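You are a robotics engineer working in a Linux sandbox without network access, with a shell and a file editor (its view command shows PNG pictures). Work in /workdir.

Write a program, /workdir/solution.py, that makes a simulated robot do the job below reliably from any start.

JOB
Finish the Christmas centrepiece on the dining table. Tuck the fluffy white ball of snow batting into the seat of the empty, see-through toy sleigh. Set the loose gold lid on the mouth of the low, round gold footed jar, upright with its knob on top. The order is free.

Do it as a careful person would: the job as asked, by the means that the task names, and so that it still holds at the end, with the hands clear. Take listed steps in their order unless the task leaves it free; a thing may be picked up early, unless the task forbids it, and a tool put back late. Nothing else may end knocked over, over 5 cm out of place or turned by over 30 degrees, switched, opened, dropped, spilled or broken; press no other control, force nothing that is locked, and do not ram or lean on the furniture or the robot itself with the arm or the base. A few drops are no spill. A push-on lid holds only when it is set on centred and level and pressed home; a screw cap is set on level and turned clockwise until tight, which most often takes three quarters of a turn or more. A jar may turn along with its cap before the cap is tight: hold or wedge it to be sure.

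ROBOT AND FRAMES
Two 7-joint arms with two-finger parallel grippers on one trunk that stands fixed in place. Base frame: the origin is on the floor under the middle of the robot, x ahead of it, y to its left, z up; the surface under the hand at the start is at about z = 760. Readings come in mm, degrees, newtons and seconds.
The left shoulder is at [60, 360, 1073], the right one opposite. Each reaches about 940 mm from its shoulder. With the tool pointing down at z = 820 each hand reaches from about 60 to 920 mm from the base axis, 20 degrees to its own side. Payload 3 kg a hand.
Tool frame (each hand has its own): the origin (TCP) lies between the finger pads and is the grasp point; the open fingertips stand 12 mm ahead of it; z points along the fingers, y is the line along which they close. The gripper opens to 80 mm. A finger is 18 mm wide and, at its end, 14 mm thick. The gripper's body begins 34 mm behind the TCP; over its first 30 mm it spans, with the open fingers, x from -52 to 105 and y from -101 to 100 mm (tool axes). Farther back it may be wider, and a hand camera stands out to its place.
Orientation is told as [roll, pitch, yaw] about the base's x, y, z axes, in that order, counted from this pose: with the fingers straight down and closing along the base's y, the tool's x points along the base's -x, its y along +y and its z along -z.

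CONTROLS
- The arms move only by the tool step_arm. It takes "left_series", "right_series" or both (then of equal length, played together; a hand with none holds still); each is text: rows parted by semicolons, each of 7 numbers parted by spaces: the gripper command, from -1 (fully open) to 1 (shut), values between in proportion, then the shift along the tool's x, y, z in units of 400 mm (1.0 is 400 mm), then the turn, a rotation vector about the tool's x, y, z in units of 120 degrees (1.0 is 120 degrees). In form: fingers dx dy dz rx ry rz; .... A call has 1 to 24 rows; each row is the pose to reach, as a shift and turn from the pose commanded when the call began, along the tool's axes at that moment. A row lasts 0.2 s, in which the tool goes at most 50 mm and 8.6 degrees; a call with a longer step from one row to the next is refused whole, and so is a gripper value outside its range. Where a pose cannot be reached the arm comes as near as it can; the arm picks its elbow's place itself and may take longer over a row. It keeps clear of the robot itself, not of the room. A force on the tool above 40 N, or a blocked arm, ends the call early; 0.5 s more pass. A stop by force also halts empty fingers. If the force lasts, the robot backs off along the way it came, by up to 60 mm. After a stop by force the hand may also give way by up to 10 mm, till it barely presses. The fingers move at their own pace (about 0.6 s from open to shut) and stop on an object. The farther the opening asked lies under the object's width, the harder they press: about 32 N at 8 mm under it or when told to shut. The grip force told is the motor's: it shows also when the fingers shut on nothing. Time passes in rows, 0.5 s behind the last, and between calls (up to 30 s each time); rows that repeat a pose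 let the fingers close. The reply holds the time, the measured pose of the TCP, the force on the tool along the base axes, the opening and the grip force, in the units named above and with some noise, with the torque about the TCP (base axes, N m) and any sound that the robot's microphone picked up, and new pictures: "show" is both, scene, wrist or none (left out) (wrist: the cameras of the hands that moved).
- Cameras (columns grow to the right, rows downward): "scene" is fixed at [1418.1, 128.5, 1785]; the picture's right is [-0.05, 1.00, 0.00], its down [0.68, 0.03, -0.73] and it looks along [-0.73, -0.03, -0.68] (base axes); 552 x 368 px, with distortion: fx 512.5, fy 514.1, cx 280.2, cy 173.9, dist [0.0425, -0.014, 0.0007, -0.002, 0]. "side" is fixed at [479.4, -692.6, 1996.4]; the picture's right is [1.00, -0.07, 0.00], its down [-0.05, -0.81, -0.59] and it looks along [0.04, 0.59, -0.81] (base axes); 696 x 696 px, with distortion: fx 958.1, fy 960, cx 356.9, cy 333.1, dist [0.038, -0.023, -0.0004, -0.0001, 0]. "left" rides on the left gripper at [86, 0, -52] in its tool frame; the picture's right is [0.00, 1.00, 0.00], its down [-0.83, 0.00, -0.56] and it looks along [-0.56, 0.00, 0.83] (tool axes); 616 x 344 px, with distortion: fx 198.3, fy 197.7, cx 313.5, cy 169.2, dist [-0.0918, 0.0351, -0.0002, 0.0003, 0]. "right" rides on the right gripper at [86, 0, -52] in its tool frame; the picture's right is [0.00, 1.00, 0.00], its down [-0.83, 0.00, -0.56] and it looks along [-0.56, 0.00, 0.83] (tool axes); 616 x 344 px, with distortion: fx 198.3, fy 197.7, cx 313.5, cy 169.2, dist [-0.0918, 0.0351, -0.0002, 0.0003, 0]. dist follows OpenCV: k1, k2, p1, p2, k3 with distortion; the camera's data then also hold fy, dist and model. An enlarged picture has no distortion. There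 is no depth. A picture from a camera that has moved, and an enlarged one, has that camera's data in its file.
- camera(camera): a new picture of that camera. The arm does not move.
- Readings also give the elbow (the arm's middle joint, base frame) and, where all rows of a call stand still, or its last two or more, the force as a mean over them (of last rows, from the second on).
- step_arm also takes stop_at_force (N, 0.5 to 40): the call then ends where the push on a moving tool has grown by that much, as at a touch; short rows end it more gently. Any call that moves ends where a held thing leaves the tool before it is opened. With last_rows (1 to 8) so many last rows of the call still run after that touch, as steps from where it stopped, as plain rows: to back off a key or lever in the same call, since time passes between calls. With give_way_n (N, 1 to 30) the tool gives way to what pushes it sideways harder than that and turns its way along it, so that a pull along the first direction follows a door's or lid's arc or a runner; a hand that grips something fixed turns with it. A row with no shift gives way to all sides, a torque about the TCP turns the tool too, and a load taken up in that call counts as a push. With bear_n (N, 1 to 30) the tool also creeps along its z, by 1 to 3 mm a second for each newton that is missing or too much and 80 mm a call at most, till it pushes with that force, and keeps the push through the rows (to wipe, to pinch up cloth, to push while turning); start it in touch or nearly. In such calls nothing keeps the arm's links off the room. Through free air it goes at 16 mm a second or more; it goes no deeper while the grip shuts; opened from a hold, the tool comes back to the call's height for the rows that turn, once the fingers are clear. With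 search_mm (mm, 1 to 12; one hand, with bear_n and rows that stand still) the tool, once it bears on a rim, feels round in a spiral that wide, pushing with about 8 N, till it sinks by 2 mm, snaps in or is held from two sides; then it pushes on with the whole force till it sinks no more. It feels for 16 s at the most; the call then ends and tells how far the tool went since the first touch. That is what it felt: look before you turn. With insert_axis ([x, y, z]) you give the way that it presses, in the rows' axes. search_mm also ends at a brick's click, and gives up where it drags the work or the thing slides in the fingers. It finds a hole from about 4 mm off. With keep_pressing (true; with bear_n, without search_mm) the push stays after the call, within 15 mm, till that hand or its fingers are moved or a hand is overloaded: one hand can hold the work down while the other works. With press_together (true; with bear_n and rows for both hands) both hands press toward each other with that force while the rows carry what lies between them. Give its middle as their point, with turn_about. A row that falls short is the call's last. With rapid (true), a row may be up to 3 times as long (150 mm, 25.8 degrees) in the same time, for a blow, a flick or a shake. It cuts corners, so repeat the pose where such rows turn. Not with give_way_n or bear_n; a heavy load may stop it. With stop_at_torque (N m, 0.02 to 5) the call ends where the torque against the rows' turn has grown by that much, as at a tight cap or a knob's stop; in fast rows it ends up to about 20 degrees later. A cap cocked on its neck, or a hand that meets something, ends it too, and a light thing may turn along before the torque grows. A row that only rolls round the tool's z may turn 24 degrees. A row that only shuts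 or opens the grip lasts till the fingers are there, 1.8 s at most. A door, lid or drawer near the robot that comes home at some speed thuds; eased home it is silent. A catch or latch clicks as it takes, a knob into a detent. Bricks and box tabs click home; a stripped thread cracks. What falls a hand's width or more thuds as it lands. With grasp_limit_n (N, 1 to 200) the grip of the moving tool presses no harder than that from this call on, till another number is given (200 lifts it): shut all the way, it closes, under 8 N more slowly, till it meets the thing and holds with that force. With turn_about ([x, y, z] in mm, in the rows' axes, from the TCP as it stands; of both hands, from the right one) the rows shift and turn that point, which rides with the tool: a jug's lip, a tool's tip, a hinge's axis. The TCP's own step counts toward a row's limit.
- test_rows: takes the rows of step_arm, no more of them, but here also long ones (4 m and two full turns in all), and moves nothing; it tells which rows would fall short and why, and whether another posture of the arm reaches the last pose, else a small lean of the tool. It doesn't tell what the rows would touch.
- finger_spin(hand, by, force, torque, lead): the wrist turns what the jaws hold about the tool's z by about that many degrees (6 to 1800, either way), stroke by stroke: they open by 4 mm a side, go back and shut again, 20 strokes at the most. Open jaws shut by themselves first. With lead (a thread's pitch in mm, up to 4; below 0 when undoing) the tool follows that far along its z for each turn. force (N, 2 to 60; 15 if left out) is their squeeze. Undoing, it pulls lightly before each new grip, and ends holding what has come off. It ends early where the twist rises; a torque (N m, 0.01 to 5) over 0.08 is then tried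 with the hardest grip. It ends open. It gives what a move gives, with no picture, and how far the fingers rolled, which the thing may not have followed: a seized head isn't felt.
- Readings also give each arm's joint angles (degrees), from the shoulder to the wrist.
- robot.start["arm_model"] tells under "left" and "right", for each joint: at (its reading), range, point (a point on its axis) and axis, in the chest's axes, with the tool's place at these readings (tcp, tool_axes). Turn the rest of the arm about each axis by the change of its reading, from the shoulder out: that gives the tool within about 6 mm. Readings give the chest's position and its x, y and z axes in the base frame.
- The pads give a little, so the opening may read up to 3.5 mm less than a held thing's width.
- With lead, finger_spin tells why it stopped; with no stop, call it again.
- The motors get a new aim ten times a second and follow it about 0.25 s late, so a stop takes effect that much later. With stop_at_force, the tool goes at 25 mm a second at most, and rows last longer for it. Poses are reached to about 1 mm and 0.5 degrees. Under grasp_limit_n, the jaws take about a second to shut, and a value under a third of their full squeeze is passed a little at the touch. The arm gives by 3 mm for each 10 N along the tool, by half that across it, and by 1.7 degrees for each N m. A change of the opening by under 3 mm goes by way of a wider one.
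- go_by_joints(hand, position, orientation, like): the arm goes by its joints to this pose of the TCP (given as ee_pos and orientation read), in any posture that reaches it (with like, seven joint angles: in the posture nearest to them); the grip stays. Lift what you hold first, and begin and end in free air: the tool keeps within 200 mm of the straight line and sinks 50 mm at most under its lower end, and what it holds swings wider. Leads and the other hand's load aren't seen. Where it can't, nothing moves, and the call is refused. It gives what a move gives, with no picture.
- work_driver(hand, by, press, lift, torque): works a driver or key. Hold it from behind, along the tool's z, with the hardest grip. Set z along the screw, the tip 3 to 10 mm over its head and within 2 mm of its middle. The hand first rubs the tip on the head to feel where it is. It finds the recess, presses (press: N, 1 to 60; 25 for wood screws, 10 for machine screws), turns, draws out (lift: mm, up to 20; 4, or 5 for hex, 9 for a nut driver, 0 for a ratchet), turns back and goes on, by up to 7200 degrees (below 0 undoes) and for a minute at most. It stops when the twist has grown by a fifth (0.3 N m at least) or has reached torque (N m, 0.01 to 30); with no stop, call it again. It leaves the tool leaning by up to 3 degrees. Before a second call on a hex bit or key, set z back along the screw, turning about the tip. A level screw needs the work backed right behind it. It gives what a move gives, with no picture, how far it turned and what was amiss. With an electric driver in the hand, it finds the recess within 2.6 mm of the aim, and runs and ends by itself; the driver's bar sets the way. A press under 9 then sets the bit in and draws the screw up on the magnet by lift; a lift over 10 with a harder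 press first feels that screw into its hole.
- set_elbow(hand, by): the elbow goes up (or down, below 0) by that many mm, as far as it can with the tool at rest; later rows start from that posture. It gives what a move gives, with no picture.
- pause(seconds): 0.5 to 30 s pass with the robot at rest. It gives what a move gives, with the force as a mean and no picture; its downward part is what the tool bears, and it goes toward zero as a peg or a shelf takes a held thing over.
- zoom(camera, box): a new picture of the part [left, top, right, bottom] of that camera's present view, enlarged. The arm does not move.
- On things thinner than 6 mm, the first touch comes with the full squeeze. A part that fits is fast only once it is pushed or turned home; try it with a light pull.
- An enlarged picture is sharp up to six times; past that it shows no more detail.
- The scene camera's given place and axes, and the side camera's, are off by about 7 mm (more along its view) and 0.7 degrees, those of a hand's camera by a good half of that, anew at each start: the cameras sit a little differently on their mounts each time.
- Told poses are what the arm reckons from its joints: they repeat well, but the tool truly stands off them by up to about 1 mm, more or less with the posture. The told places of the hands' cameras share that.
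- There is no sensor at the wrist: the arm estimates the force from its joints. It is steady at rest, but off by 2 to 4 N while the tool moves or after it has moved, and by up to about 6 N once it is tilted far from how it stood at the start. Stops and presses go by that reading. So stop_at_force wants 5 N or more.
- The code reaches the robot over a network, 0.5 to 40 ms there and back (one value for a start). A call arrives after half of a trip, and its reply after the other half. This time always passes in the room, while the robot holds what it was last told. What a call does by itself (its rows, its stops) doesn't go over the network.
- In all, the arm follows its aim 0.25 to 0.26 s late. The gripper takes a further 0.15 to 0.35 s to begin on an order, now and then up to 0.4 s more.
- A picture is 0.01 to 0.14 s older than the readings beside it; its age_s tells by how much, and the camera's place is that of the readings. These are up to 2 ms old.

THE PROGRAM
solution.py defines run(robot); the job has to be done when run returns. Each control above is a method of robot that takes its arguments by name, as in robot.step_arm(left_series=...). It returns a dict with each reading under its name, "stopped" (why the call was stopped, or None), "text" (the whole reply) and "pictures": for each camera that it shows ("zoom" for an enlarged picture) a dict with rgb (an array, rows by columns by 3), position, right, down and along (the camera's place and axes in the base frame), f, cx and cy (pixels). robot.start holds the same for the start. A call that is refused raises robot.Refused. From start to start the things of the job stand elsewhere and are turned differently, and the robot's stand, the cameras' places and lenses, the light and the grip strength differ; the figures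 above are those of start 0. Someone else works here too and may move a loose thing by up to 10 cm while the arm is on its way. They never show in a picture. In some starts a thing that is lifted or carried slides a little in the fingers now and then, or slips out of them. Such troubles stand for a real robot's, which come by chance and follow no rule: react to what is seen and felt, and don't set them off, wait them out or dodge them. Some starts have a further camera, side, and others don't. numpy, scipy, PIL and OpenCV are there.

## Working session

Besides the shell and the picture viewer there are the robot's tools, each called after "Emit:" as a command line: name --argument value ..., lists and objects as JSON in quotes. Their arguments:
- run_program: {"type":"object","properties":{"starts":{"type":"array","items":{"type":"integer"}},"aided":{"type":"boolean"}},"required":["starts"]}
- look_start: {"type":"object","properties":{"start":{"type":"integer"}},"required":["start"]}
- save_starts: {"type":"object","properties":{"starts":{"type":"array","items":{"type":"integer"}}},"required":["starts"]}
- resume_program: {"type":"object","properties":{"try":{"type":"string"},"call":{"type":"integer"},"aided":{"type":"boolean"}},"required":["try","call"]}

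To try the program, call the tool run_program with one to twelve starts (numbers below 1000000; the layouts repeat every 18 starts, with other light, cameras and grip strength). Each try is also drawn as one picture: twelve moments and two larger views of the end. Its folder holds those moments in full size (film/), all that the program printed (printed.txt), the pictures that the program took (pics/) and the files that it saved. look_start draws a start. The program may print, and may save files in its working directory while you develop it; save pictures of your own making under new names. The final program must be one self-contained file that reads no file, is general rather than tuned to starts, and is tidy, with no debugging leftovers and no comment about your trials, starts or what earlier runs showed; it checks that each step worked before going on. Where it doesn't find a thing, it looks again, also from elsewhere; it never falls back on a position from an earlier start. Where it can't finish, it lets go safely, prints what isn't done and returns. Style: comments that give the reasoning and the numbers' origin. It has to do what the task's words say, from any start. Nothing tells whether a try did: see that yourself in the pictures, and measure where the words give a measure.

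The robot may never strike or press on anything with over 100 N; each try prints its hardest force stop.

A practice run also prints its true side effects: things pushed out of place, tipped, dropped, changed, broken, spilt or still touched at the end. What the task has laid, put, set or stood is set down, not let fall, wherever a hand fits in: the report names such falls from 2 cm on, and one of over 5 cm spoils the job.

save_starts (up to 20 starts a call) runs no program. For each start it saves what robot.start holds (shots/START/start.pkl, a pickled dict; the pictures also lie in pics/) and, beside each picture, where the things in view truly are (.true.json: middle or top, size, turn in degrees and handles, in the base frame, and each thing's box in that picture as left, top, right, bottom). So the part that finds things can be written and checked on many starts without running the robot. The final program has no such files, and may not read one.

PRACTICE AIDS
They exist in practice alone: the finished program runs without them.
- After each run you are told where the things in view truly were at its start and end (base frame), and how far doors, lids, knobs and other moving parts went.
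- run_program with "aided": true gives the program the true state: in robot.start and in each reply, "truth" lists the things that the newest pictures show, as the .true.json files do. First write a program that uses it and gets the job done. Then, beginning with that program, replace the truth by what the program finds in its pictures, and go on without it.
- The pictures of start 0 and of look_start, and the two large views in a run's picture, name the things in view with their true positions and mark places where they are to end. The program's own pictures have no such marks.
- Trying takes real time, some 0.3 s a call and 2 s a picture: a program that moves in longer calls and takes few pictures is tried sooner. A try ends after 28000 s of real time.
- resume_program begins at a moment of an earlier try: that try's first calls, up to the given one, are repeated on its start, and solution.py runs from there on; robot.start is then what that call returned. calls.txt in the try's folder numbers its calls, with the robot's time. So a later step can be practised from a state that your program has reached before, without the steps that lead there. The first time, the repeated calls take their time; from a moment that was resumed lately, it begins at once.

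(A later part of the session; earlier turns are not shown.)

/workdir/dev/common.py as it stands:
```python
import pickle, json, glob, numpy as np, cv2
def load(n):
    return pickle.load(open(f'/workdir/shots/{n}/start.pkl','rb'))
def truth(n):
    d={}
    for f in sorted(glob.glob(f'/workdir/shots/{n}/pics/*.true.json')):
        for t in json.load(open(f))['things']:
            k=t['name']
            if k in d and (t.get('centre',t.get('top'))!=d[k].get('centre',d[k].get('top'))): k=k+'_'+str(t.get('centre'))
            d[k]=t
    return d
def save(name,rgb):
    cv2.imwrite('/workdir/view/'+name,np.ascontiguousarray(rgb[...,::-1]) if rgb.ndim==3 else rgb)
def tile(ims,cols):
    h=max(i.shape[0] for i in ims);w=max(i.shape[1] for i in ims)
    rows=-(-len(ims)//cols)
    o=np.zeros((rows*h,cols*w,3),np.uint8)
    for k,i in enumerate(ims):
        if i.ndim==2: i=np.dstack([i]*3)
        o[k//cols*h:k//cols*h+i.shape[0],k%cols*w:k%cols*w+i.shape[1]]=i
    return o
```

View /workdir/view/a.png

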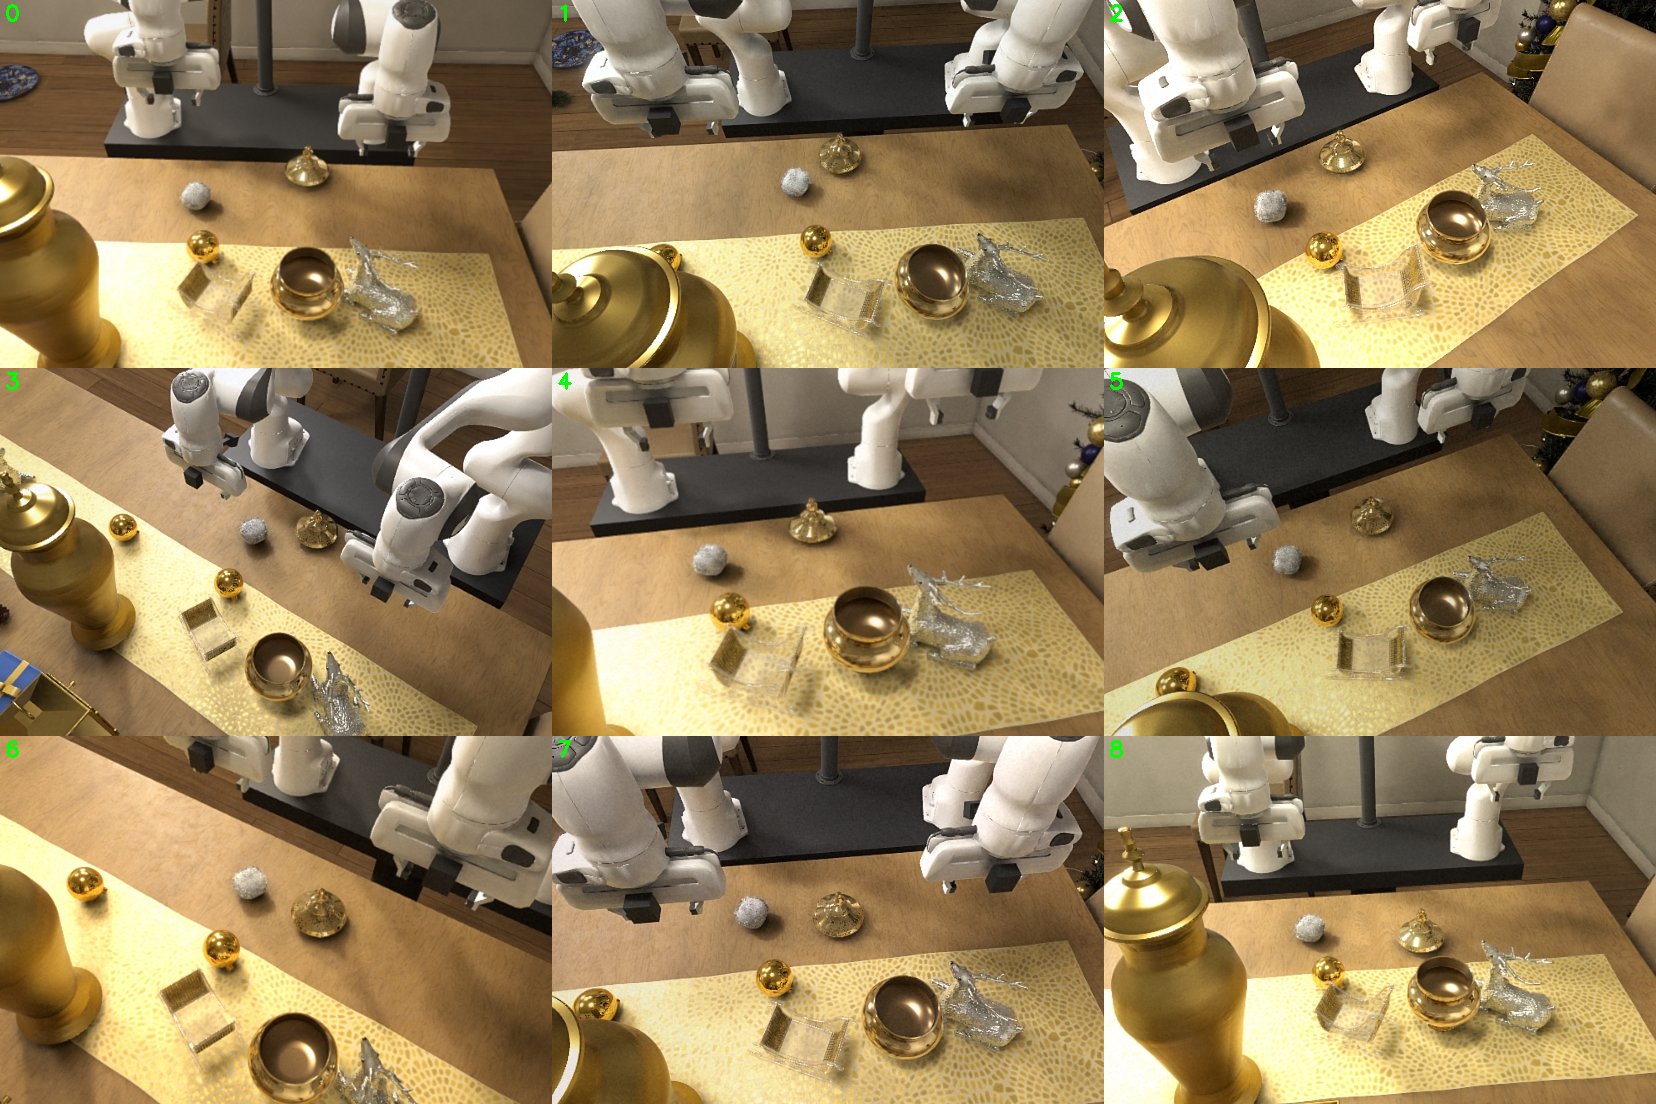

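View /workdir/view/b.png

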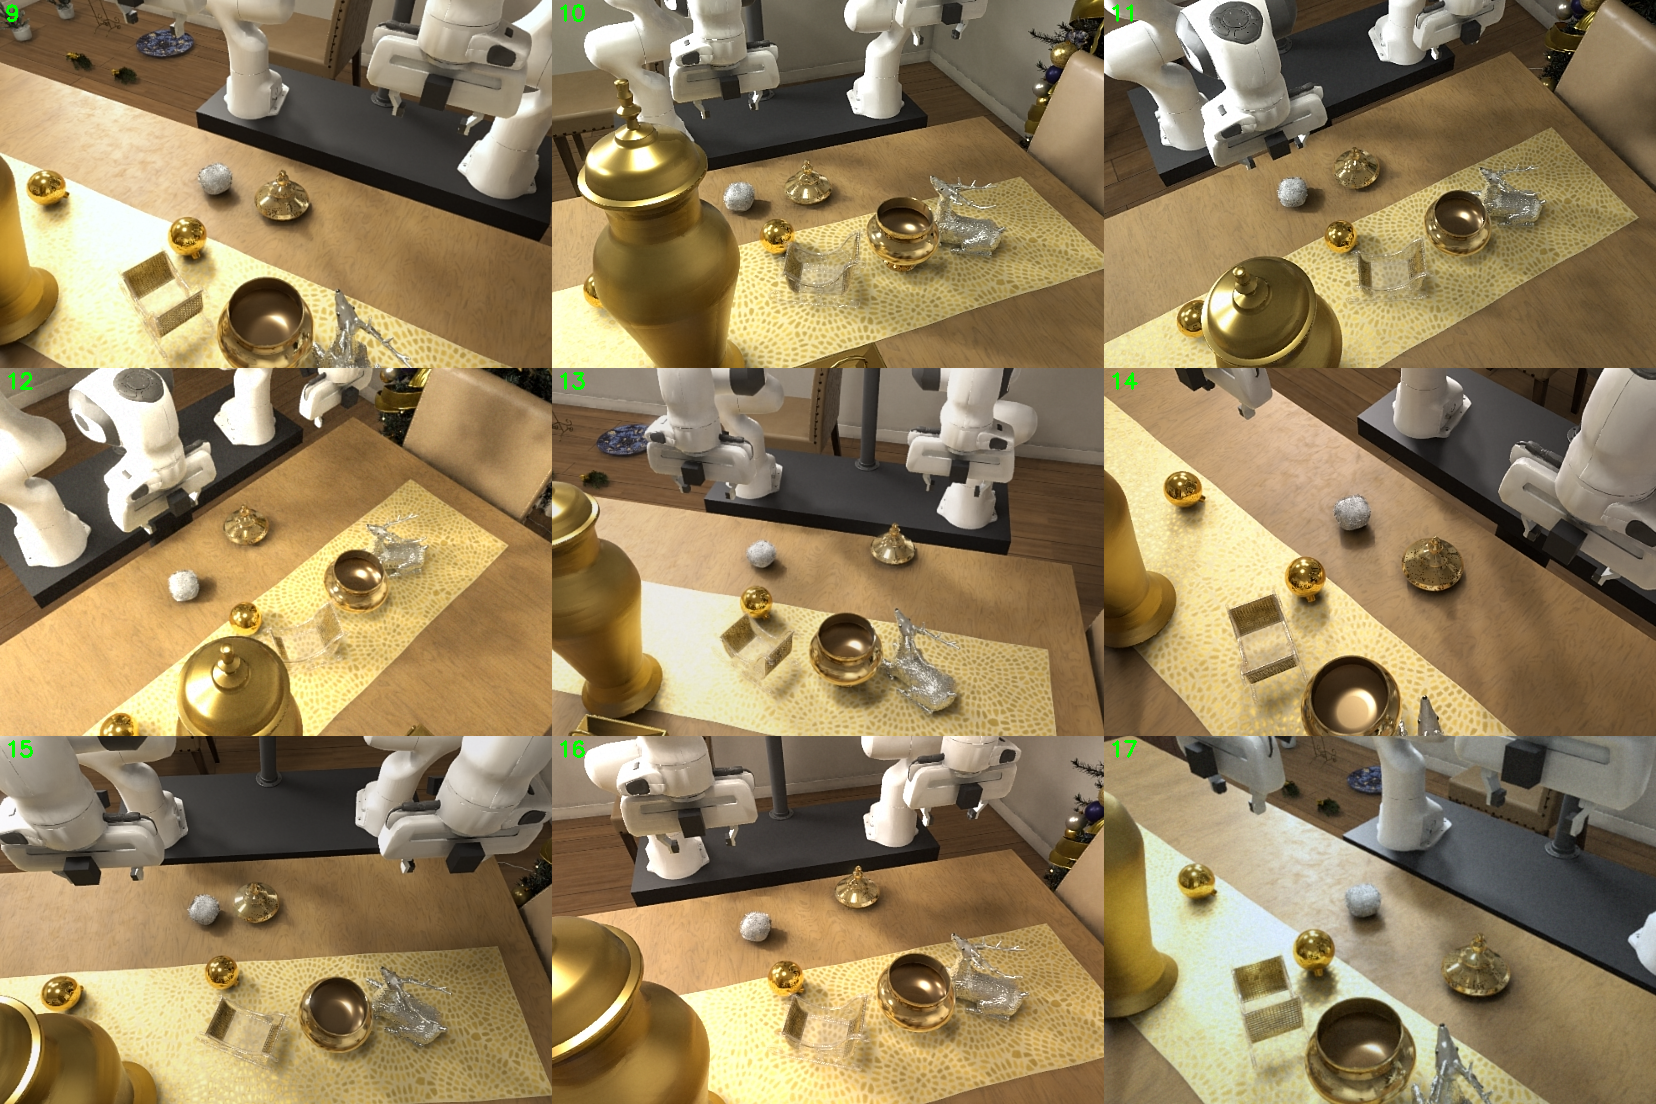

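```bash
cd /workdir; cat > dev/base.py <<'E'
import numpy as np, cv2, pickle
from scipy.spatial.transform import Rotation as Rot
R0=np.diag([-1.,1.,-1.])
def rpy(r,p,y): return Rot.from_euler('xyz',[r,p,y],degrees=True).as_matrix()@R0
def project(p,X):
    X=np.asarray(X,float)-p['position']
    z=X@p['along'];x=X@p['right']/z;y=X@p['down']/z
    d=p.get('dist')
    if d is not None:
        r2=x*x+y*y;k=1+d[0]*r2+d[1]*r2**2+d[4]*r2**3
        x,y=x*k+2*d[2]*x*y+d[3]*(r2+2*x*x),y*k+d[2]*(r2+2*y*y)+2*d[3]*x*y
    return np.stack([p['f']*x+p['cx'],p.get('fy',p['f'])*y+p['cy']],-1)
class Bot:
    def __init__(s,robot):
        s.r=robot;s.last=robot.start;s.grip={'left':-1,'right':-1};s.log=[]
    def pose(s,h): return np.array(s.last[h+'_ee_pos']),rpy(*s.last[h+'_orientation'])
    def move(s,h,P,R=None,step=40,grip=None,hold=0,**kw):
        if grip is not None: s.grip[h]=grip
        while True:
            p,Rc=s.pose(h)
            if R is None: R=Rc
            d=Rc.T@(np.array(P)-p);w=Rot.from_matrix(Rc.T@R).as_rotvec(degrees=True)
            n=int(max(1,np.ceil(np.linalg.norm(d)/step),np.ceil(np.linalg.norm(w)/8)))
            ks=(list(range(1,n+1))+[n]*hold)[:24]
            rows=';'.join(' '.join(f'{v:.5f}' for v in [s.grip[h],*(d*k/n/400),*(w*k/n/120)]) for k in ks)
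            s.last=s.r.step_arm(**{h+'_series':rows},**kw)
            if n<=24 or s.last['stopped']: break
        print('move',h,np.round(P),'->',s.last[h+'_ee_pos'],s.last[h+'_orientation'],s.last[h+'_wrist_force'],s.last[h+'_opening'],s.last['stopped'])
        return s.last
    def cam(s,c):
        r=s.r.camera(camera=c);p=r['pictures'][c];s.log.append((c,p,r.get('truth')));return p
    def zoom(s,c,p,X,rad):
        u=project(p,X);w=rad*p['f']/((np.array(X)-p['position'])@p['along'])
        H,W=p['rgb'].shape[:2]
        box=[int(max(0,u[0]-w)),int(max(0,u[1]-w)),int(min(W,u[0]+w)),int(min(H,u[1]+w))]
        r=s.r.zoom(camera=c,box=box);z=r['pictures']['zoom']
        print('zoom',c,box,{k:(v if k!='rgb' else v.shape) for k,v in z.items()},list(r.keys()))
        s.log.append((c+'_zoom',z,r.get('truth')));return z
E
cp dev/base.py solution.py; cat >> solution.py <<'E'
def run(robot):
    b=Bot(robot)
    T={t['name']:t for t in robot.start['truth']}
    lid=np.array(T['jar lid']['centre']);jar=np.array(T['footed jar']['centre']);sl=np.array(T['toy sleigh']['centre']);tf=np.array(T['tuft of snow batting']['centre'])
    for c in ('scene','side'):
        p=robot.start['pictures'][c]
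        for X,r in((lid,90),(jar,110),(sl,130),(tf,60)):
            try: b.zoom(c,p,X,r)
            except Exception as e: print(e)
    b.move('right',[sl[0]-120,sl[1],1080],rpy(0,20,0))
    print(b.last['text'])
    p=b.cam('right');b.zoom('right',p,sl,140);b.zoom('right',p,jar,120)
    b.move('right',[sl[0]-150,sl[1]+50,960],rpy(0,-15,-25))
    p=b.cam('right');b.zoom('right',p,sl,140)
    b.move('right',[450,-250,1100],rpy(0,0,0))
    b.move('left',[lid[0],lid[1]+200,1000],rpy(0,0,-90))
    b.move('left',[lid[0],lid[1]+200,900],rpy(0,-25,-90))
    p=b.cam('left');b.zoom('left',p,lid,90)
    b.move('left',[lid[0],lid[1]+200,860],rpy(0,-45,-90))
    p=b.cam('left');b.zoom('left',p,lid,90)
    b.cam('scene')
    pickle.dump(b.log,open('log.pkl','wb'))
E
```

```text
(no output)
```

Emit:
run_program --starts '[4]' --aided true

```text
start 4: the program ran to its end; ended at 13 s after 24 calls; force stops 0; side effects: none; picture: runs/002_start4/film.png
truly, at the start (base frame, mm): tuft of snow batting middle [431.0, -150.0, 789.0]; left sleigh seat top [758.0, -48.0, 795.0], turned -115.0 degrees; jar lid middle [329.0, 110.0, 813.0], turned -15.0 degrees; footed jar middle [740.0, 152.0, 829.0], turned -90.0 degrees; hammered ball ornament middle [616.0, -97.0, 798.0], turned -120.0 degrees; deer figurine middle [727.0, 311.0, 846.0], turned -127.0 degrees; toy sleigh middle [757.0, -49.0, 831.0], turned -115.0 degrees; tall brass urn middle [875.0, -320.0, 993.0], turned -90.0 degrees
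truly, at the end (base frame, mm): tuft of snow batting middle [431.0, -150.0, 789.0]; left sleigh seat top [758.0, -48.0, 795.0], turned -115.0 degrees; jar lid middle [329.0, 110.0, 813.0], turned -15.0 degrees; footed jar middle [740.0, 152.0, 829.0], turned -90.0 degrees; hammered ball ornament middle [616.0, -97.0, 798.0], turned -120.0 degrees; deer figurine middle [727.0, 311.0, 846.0], turned -127.0 degrees; hammered ball ornament middle [637.0, -463.0, 798.0], turned -49.0 degrees
0.0]
chest position: [-0.5, -0.1, 1073.0]
chest axes: [[1.0, 0.0, 0.0005], [0.0, 1.0, 0.0001], [-0.0005, -0.0001, 1.0]]
zoom right [237, 145, 390, 297] {'position': array([ 573.4,  -48.2, 1159.3]), 'right': array([-0.001 ,  1.    , -0.0042]), 'down': array([0.9693, 0.0021, 0.2457]), 'along': array([ 0.2457, -0.0038, -0.9693]), 'f': 432.9, 'cx': 308.0, 'cy': 53.6, 'age_s': 0.042, 'rgb': (346, 616, 3)} ['stopped', 'text', '2.18 times; it has an f, cx and cy of its own', 'truth', 'pictures']
zoom right [355, 146, 487, 278] {'position': array([ 573.7,  -48.2, 1158.3]), 'right': array([-9.0e-04,  1.0e+00, -4.8e-03]), 'down': array([0.9696, 0.0021, 0.2446]), 'along': array([ 0.2446, -0.0044, -0.9696]), 'f': 488.8, 'cx': 29.3, 'cy': 60.2, 'age_s': 0.015, 'rgb': (346, 616, 3)} ['stopped', 'text', '2.46 times; it has an f, cx and cy of its own', 'truth', 'pictures']
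move right [607.   1. 960.] -> [607.8, 0.3, 958.2] [0.1, -14.5, -25.0] [-0.8, -0.3, -0.2] 80.0 None
zoom right [230, 108, 420, 297] {'position': array([519.9,  41.3, 986.5]), 'right': array([ 4.190e-01,  9.079e-01, -7.000e-04]), 'down': array([ 0.5999, -0.2763,  0.7508]), 'along': array([ 0.6815, -0.315 , -0.6605]), 'f': 346.3, 'cx': 286.4, 'cy': 110.5, 'age_s': 0.018, 'rgb': (346, 616, 3)} ['stopped', 'text', '1.75 times; it has an f, cx and cy of its own', 'truth', 'pictures']
move right [ 450 -250 1100] -> [449.4, -249.3, 1100.2] [-0.1, -0.3, 0.2] [0.2, -2.3, -0.1] 80.0 None
move left [ 329.  310. 1000.] -> [328.5, 310.4, 1000.5] [0.2, 0.0, -90.1] [-0.1, 2.4, 1.6] 80.0 None
move left [329. 310. 900.] -> [328.5, 309.4, 900.1] [-0.1, -24.8, -89.8] [-0.7, 3.3, 1.3] 80.0 None
zoom left [254, 156, 370, 272] {'position': array([329.1, 410. , 910.6]), 'right': array([ 1.    ,  0.005 , -0.0044]), 'down': array([ 0.0063, -0.5138,  0.8579]), 'along': array([ 0.002 , -0.8579, -0.5138]), 'f': 573.7, 'cx': 312.6, 'cy': 38.6, 'age_s': 0.04, 'rgb': (346, 616, 3)} ['stopped', 'text', '2.89 times; it has an f, cx and cy of its own', 'truth', 'pictures']
move left [329. 310. 860.] -> [328.8, 310.2, 859.5] [0.2, -45.3, -89.9] [2.0, 0.1, 2.8] 80.0 None
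zoom left [252, 130, 372, 250] {'position': array([329.2, 408.3, 834.8]), 'right': array([ 1.    ,  0.0064, -0.0014]), 'down': array([ 0.0025, -0.1813,  0.9834]), 'along': array([ 0.006 , -0.9834, -0.1813]), 'f': 559.9, 'cx': 312.4, 'cy': 112.2, 'age_s': 0.034, 'rgb': (346, 616, 3)} ['stopped', 'text', '2.82 times; it has an f, cx and cy of its own', 'truth', 'pictures']
```

```bash
cd /workdir; ls runs/002_start4 runs/002_start4/pics; cat runs/002_start4/calls.txt | cut -c1-150; head -c 5000 runs/002_start4/printed.txt; cd dev; python3 -c "
from common import *
L=pickle.load(open('../runs/002_start4/log.pkl','rb'))
save('a.png',tile([p['rgb'] for c,p,t in L[:8]],4))
save('b.png',tile([p['rgb'] for c,p,t in L[8:]],3))
"
```

```text
runs/002_start4:
calls.txt
film
film.png
log.pkl
pics
printed.txt
solution.py

runs/002_start4/pics:
000_left.json
000_left.png
000_right.json
000_right.png
000_scene.json
000_scene.png
000_side.json
000_side.png
001_zoom.json
001_zoom.png
002_zoom.json
002_zoom.png
003_zoom.json
003_zoom.png
004_zoom.json
004_zoom.png
005_zoom.json
005_zoom.png
006_zoom.json
006_zoom.png
007_zoom.json
007_zoom.png
008_zoom.json
008_zoom.png
010_right.json
010_right.png
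011_zoom.json
011_zoom.png
012_zoom.json
012_zoom.png
014_right.json
014_right.png
015_zoom.json
015_zoom.png
021_left.json
021_left.png
022_zoom.json
022_zoom.png
024_left.json
024_left.png
025_zoom.json
025_zoom.png
026_scene.json
026_scene.png
1 0.1 s zoom
2 0.1 s zoom
3 0.2 s zoom
4 0.2 s zoom
5 0.2 s zoom
6 0.3 s zoom
7 0.4 s zoom
8 0.4 s zoom
9 1.8 s step_arm
10 1.8 s camera
11 1.9 s zoom
12 1.9 s zoom
13 3.7 s step_arm
14 3.7 s camera
15 3.8 s zoom
16 6.4 s step_arm
17 9.3 s step_arm
18 11.4 s step_arm
19 11.5 s camera
20 11.5 s zoom
21 12.7 s step_arm
22 12.7 s camera
23 12.8 s zoom
24 12.8 s camera
zoom scene [234, 110, 303, 179] {'position': array([1221.7,    3.1, 1458.6]), 'right': array([0.1501, 0.9887, 0.    ]), 'down': array([ 0.6296, -0.0956, -0.771 ]), 'along': array([-0.7623,  0.1157, -0.6368]), 'f': 2284.2, 'cx': 339.0, 'cy': 344.6, 'age_s': 0.031, 'rgb': (372, 552, 3)} ['stopped', 'text', '5.42 times; it has an f, cx and cy of its own', 'truth', 'pictures']
zoom scene [261, 205, 379, 323] {'position': array([1221.7,    3.1, 1458.6]), 'right': array([0.1501, 0.9887, 0.    ]), 'down': array([ 0.6296, -0.0956, -0.771 ]), 'along': array([-0.7623,  0.1157, -0.6368]), 'f': 1344.1, 'cx': 149.2, 'cy': -98.7, 'age_s': 0.014, 'rgb': (372, 552, 3)} ['stopped', 'text', '3.19 times; it has an f, cx and cy of its own', 'truth', 'pictures']
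zoom scene [138, 212, 284, 358] {'position': array([1221.7,    3.1, 1458.6]), 'right': array([0.1501, 0.9887, 0.    ]), 'down': array([ 0.6296, -0.0956, -0.771 ]), 'along': array([-0.7623,  0.1157, -0.6368]), 'f': 1087.9, 'cx': 453.0, 'cy': -97.3, 'age_s': 0.03, 'rgb': (372, 552, 3)} ['stopped', 'text', '2.58 times; it has an f, cx and cy of its own', 'truth', 'pictures']
zoom scene [142, 162, 192, 212] {'position': array([1221.7,    3.1, 1458.6]), 'right': array([0.1501, 0.9887, 0.    ]), 'down': array([ 0.6296, -0.0956, -0.771 ]), 'along': array([-0.7623,  0.1157, -0.6368]), 'f': 3155.6, 'cx': 1118.3, 'cy': 88.7, 'age_s': 0.037, 'rgb': (372, 552, 3)} ['stopped', 'text', '7.48 times; it has an f, cx and cy of its own', 'truth', 'pictures']
zoom side [207, 309, 330, 432] {'position': array([ 666.6, -656.3, 1459.2]), 'right': array([0.966 , 0.2584, 0.    ]), 'down': array([ 0.1482, -0.5539, -0.8193]), 'along': array([-0.2117,  0.7915, -0.5734]), 'f': 4082.5, 'cx': 848.2, 'cy': 136.4, 'age_s': 0.04, 'rgb': (696, 696, 3)} ['stopped', 'text', '5.67 times; it has an f, cx and cy of its own', 'truth', 'pictures']
zoom side [481, 311, 642, 471] {'position': array([ 666.6, -656.3, 1459.2]), 'right': array([0.966 , 0.2584, 0.    ]), 'down': array([ 0.1482, -0.5539, -0.8193]), 'along': array([-0.2117,  0.7915, -0.5734]), 'f': 3138.4, 'cx': -539.9, 'cy': 96.7, 'age_s': 0.033, 'rgb': (696, 696, 3)} ['stopped', 'text', '4.36 times; it has an f, cx and cy of its own', 'truth', 'pictures']
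zoom side [458, 388, 685, 616] {'position': array([ 666.6, -656.3, 1459.2]), 'right': array([0.966 , 0.2584, 0.    ]), 'down': array([ 0.1482, -0.5539, -0.8193]), 'along': array([-0.2117,  0.7915, -0.5734]), 'f': 2214.5, 'cx': -307.8, 'cy': -167.6, 'age_s': 0.026, 'rgb': (696, 696, 3)} ['stopped', 'text', '3.07 times; it has an f, cx and cy of its own', 'truth', 'pictures']
zoom side [221, 483, 324, 587] {'position': array([ 666.6, -656.3, 1459.2]), 'right': array([0.966 , 0.2584, 0.    ]), 'down': array([ 0.1482, -0.5539, -0.8193]), 'along': array([-0.2117,  0.7915, -0.5734]), 'f': 4859.5, 'cx': 915.6, 'cy': -1007.1, 'age_s': 0.043, 'rgb': (696, 696, 3)} ['stopped', 'text', '6.75 times; it has an f, cx and cy of its own', 'truth', 'pictures']
move right [ 637.  -49. 1080.] -> [636.0, -48.7, 1082.0] [-0.2, 19.8, -0.2] [0.0, 0.3, 3.0] 80.0 None
clock: 1.8
left_ee_pos: [616.3, 326.9, 1189.8]
left_orientation: [0.0, 0.0, 0.0]
left_wrist_force: [-0.7, 0.9, 1.8]
left_ft_torque: [-0.16, -0.13, 0.1]
left_opening: 80.0
left_finger_force: 0.2
left_joint angles: [3.8, -1.0, -0.4, 102.2, 0.0, 78.7, 3.4]
left_elbow: [137.1, 354.8, 1390.1]
right_ee_pos: [636.0, -48.7, 1082.0]
right_orientation: [-0.2, 19.8, -0.2]
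right_wrist_force: [0.0, 0.3, 3.0]
right_ft_torque: [-0.16, -0.12, -0.1]
right_opening: 80.0
right_finger_force: 0.0
right_joint angles: [21.1, 33.3, 6.6, 67.4, 5.2, 97.3, 27.2]
right_elbow: [282.2, -263.8, 1291.8]
right joints allow a turn about the tool's z of: [100.0, -250.0]
chest position: [-0.5, -0.1, 1073.0]
chest axes: [[1.0, 0.0, 0.0005], [0.0, 1.0, 0.0001], [-0.0005, -0.0001, 1.0]]
zoom right [237, 145, 390, 297] {'position': array([ 573.4,  -48.2, 1159.3]), 'right': array([-0.001 ,  1.    , -0.0042]), 'down': array([0.9693, 0.0021, 0.2457]), 'along': array([ 0.2457, -0.0038, -0.9693]), 'f': 432.9, 'cx': 308.0, 'cy': 53.6, 'age_s': 0.042, 'rgb': (346, 616, 3)} ['stopped', 'text', '2.18 times; it has an f, cx and cy of its own', 'truth', 'pictures']
zoom right [355, 146, 487, 278] {'position': array([ 573.7,  -48.2, 1158.3]), 'right': array([-9.0e-04,  1.0e+00, -4.8e-03]), 'down': array([0.9696, 0.0021, 0.2446]), 'along': array([ 0.2446, -0.0044, -0.9696]), 'f': 488.8, 'cx': 29.3, 'cy': 60.2, 'age_s': 0.015, 'rgb': (346, 616, 3)} ['stopped', 'text', '2.46 times; it has an f, cx and cy of its own', 'truth', 'pictures']
move right [607.   1. 960.] -> [607.8, 0.3, 958.2] [0.1, -14.5, -25.0] [-0.8, -0.3, -0.2] 80.0 None
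zoom right [230, 108, 420, 297] {'position': array([519.9,  41.3, 986.5]), 'right': array([ 4.190e-01,  9.079e-01, -7.000e-04]), 'down': array([ 0.5999, -0.2763,  0.7508]), 'along': array([ 0.6815, -0.315 , -0.6605]), 'f': 346.3, 'cx': 286.4, 'cy': 110.5, 'age_s': 0.018, 'rgb': (346
```

View /workdir/view/a.png

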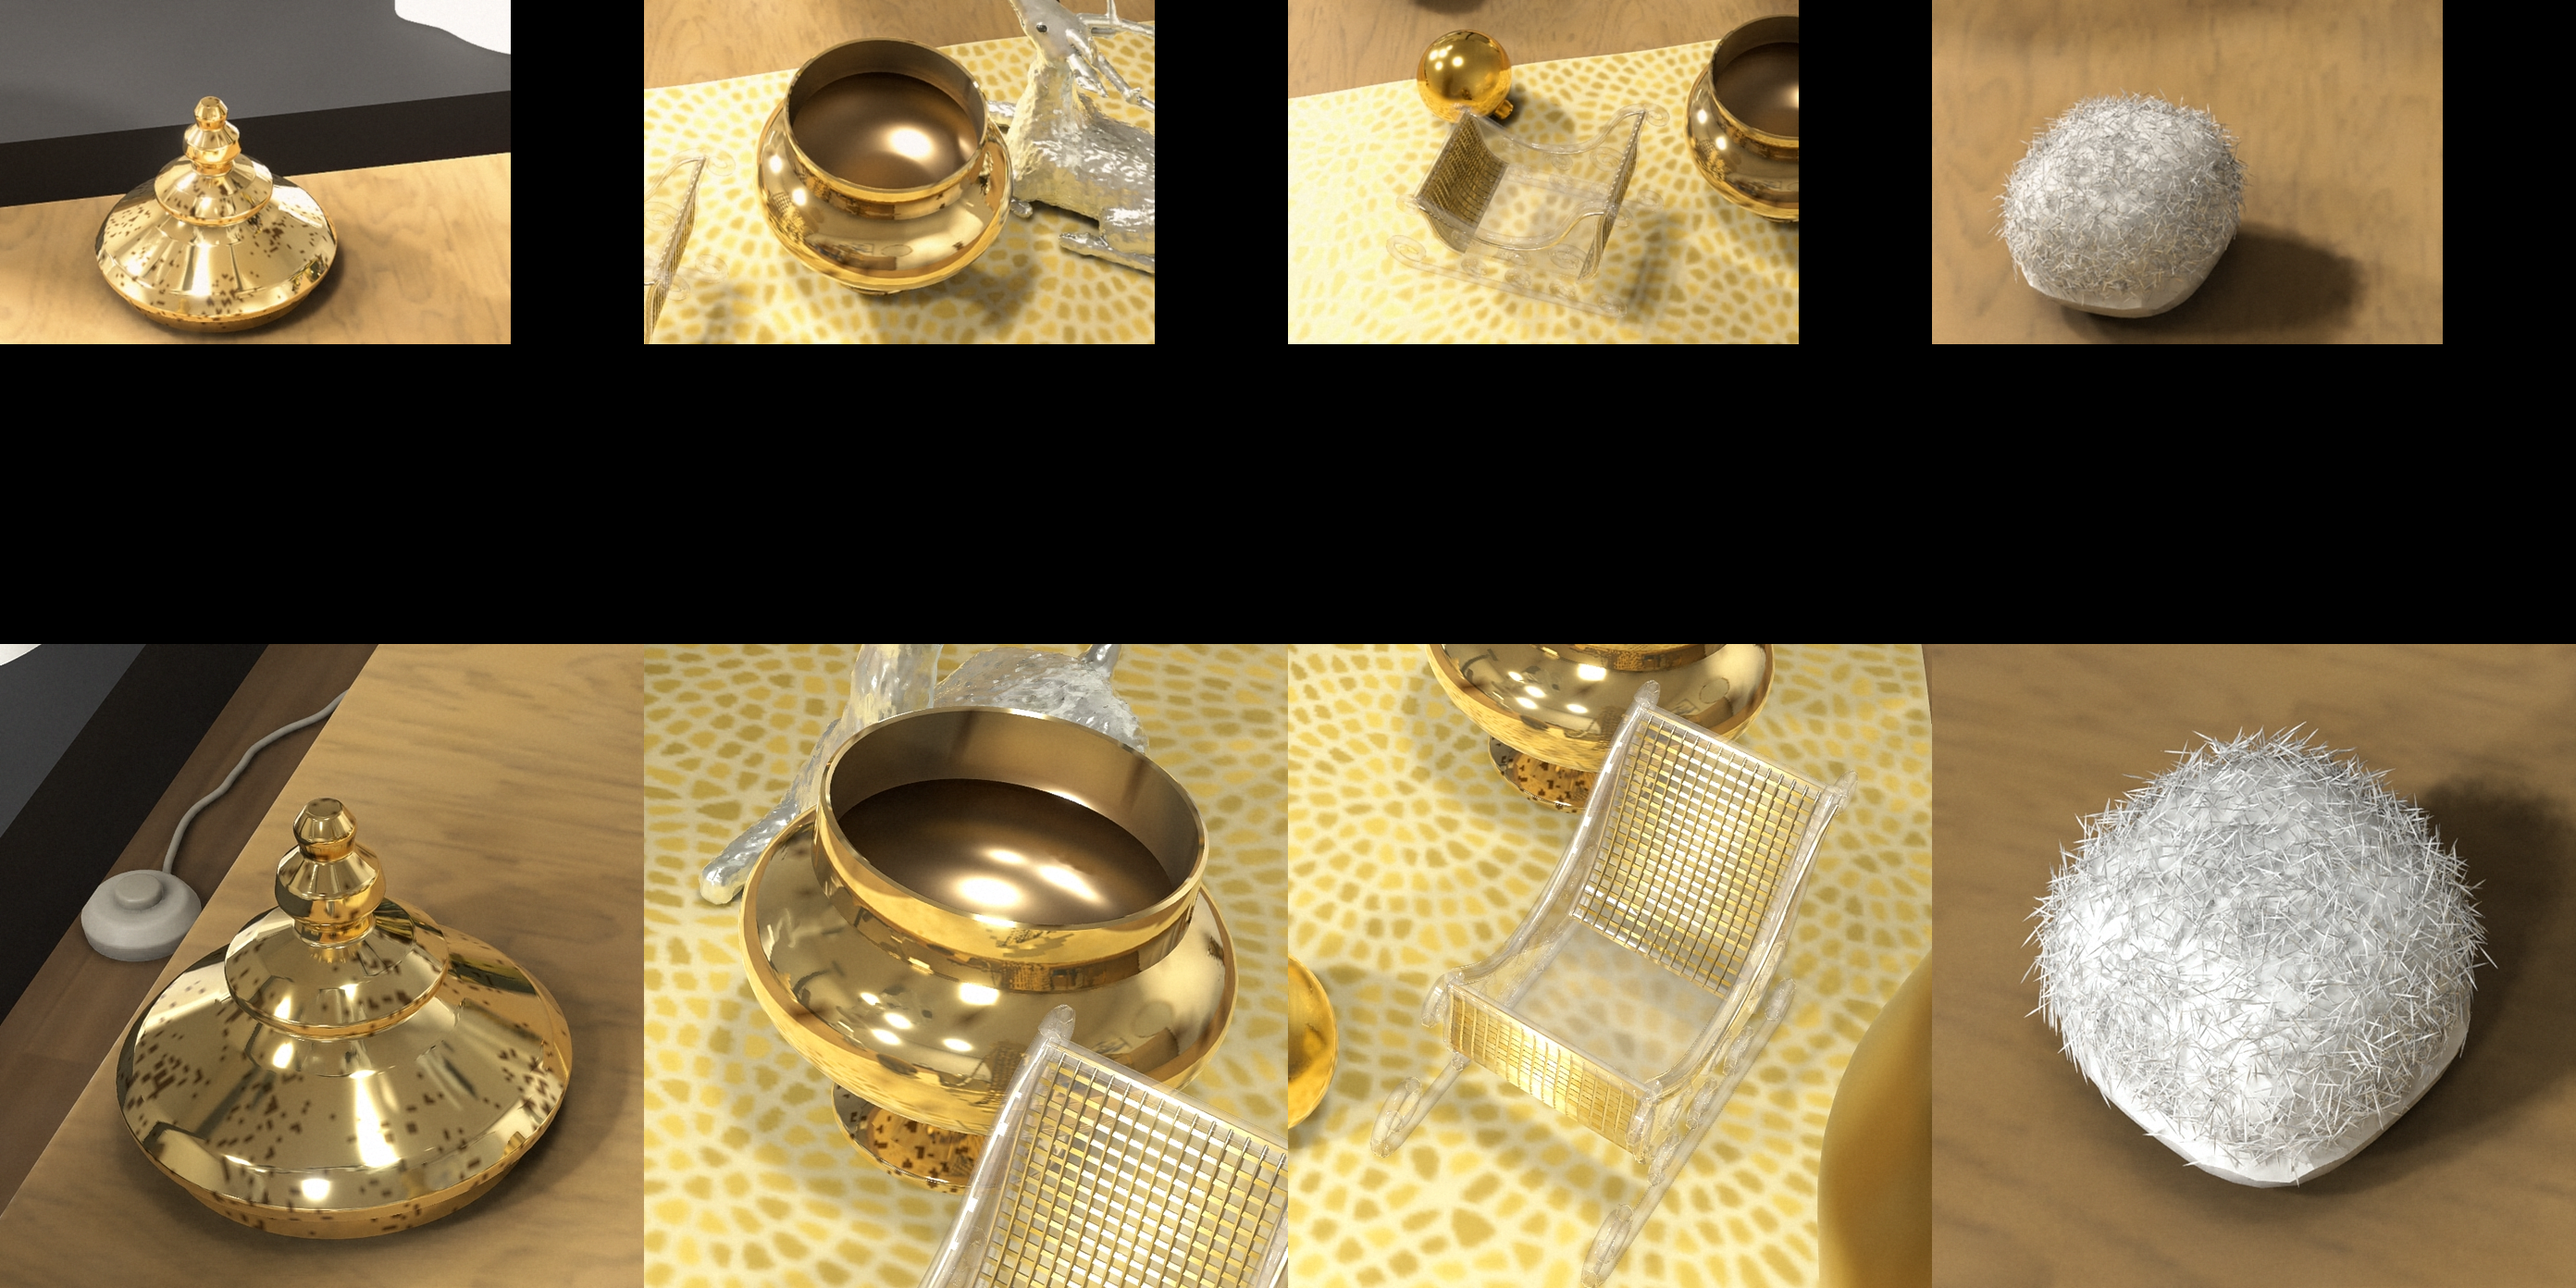

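View /workdir/view/b.png

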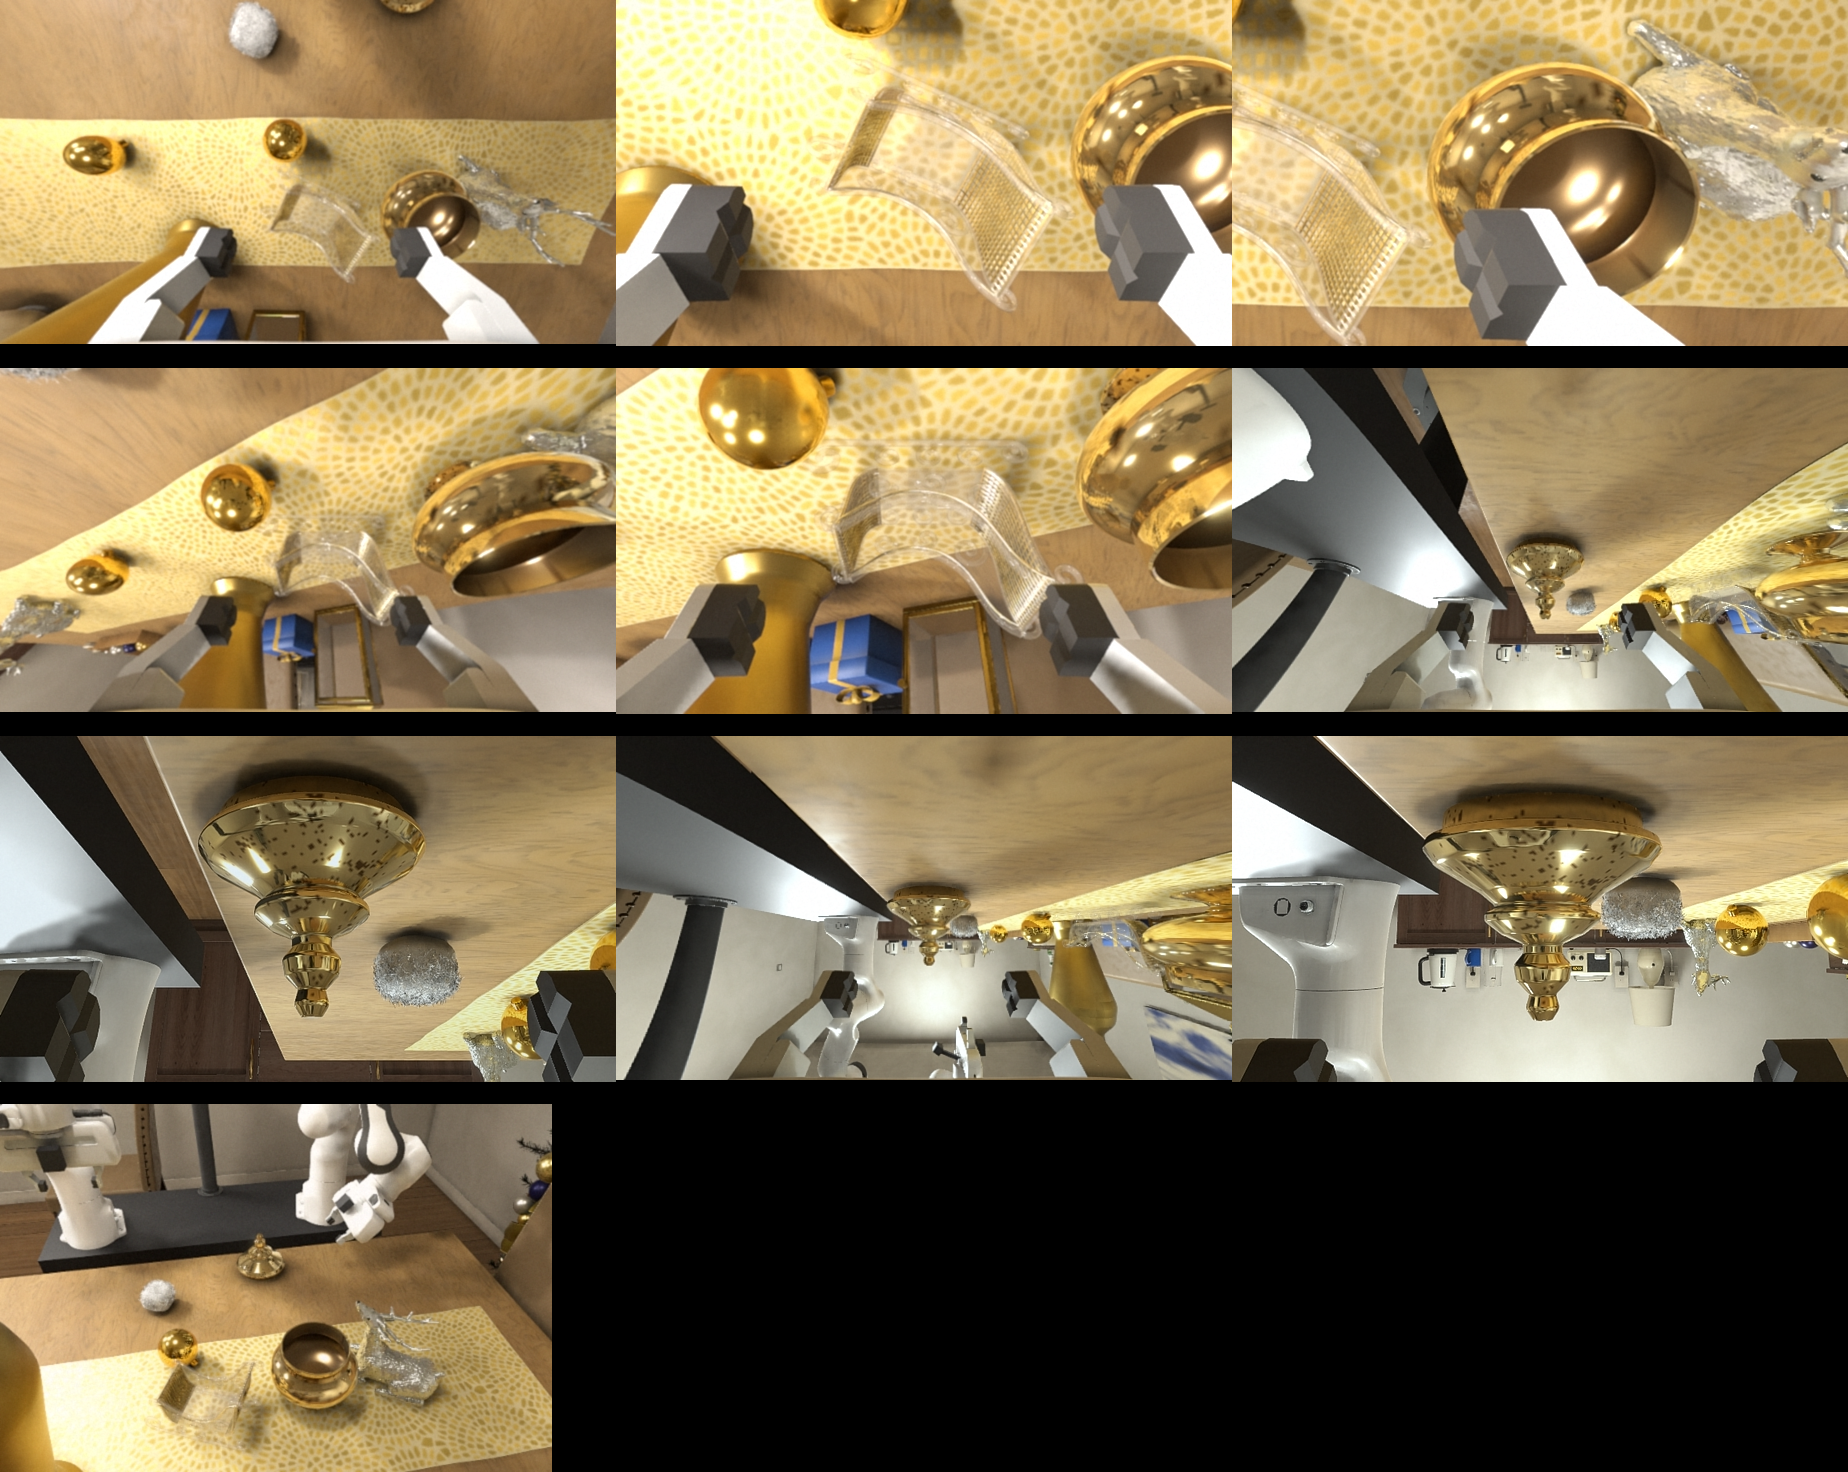

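```bash
cd /workdir; python3 - <<'E'
s=open('dev/base.py').read()
s=s.replace("        print('zoom',c,box,{k:(v if k!='rgb' else v.shape) for k,v in z.items()},list(r.keys()))\n","")
s=s.replace("s.log.append((c,p,r.get('truth')))","s.log.append((c,p,r.get('truth'),{k:v for k,v in s.last.items() if k!='pictures'}))")
s=s.replace("s.log.append((c+'_zoom',z,r.get('truth')))","s.log.append((c+'_zoom',z,r.get('truth'),{k:v for k,v in s.last.items() if k!='pictures'}))")
s+='''
    def view(s,h,X,dist,yaw,tilt,rad,off=8):
        # tilt: angle of the sight line from vertical
        R=rpy(0,34-off-tilt,yaw)
        d=Rot.from_euler('z',yaw,degrees=True).apply([np.sin(np.radians(tilt)),0,-np.cos(np.radians(tilt))])
        P=np.array(X)-dist*d-R@np.array([86,0,-52.])
        s.move(h,P,R,hold=3)
        p=s.cam(h)
        if rad: s.zoom(h,p,X,rad)
        return p
'''
open('dev/base.py','w').write(s)
E
cp dev/base.py solution.py; cat >> solution.py <<'E'
def run(robot):
    b=Bot(robot)
    T={t['name']:t for t in robot.start['truth']}
    lid=np.array(T['jar lid']['centre']);jar=np.array(T['footed jar']['centre']);sl=np.array(T['toy sleigh']['centre']);tf=np.array(T['tuft of snow batting']['centre'])
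    b.move('left',[400,400,1150],rpy(0,0,0))
    b.view('right',sl,330,0,10,110)
    b.view('right',sl,280,65,0,110)
    b.view('right',sl,280,100,15,110)
    b.view('right',sl,280,65,35,100)
    b.view('right',sl,280,-25,0,80)
    b.view('right',sl,280,-25,35,90)
    b.view('right',sl,300,-25,68,85)
    b.view('right',jar,330,10,70,85)
    b.view('right',jar,300,10,35,95)
    b.view('right',jar+[0,0,66],220,10,0,75)
    b.view('right',tf,250,25,0,50)
    b.view('right',tf,220,25,55,50)
    b.move('right',[450,-300,1100],rpy(0,0,0))
    b.view('left',jar+[0,0,66],250,0,10,75)
    b.view('left',jar+[0,0,66],250,-90,20,75)
    b.view('left',sl,330,-115,20,110)
    b.view('left',jar+[0,0,66],250,30,30,75)
    b.view('left',lid,260,-90,0,75)
    b.view('left',lid,230,-90,40,75)
    b.view('left',lid,260,-90,80,65,off=0)
    pickle.dump(b.log,open('log.pkl','wb'))
E
```

```text
(no output)
```

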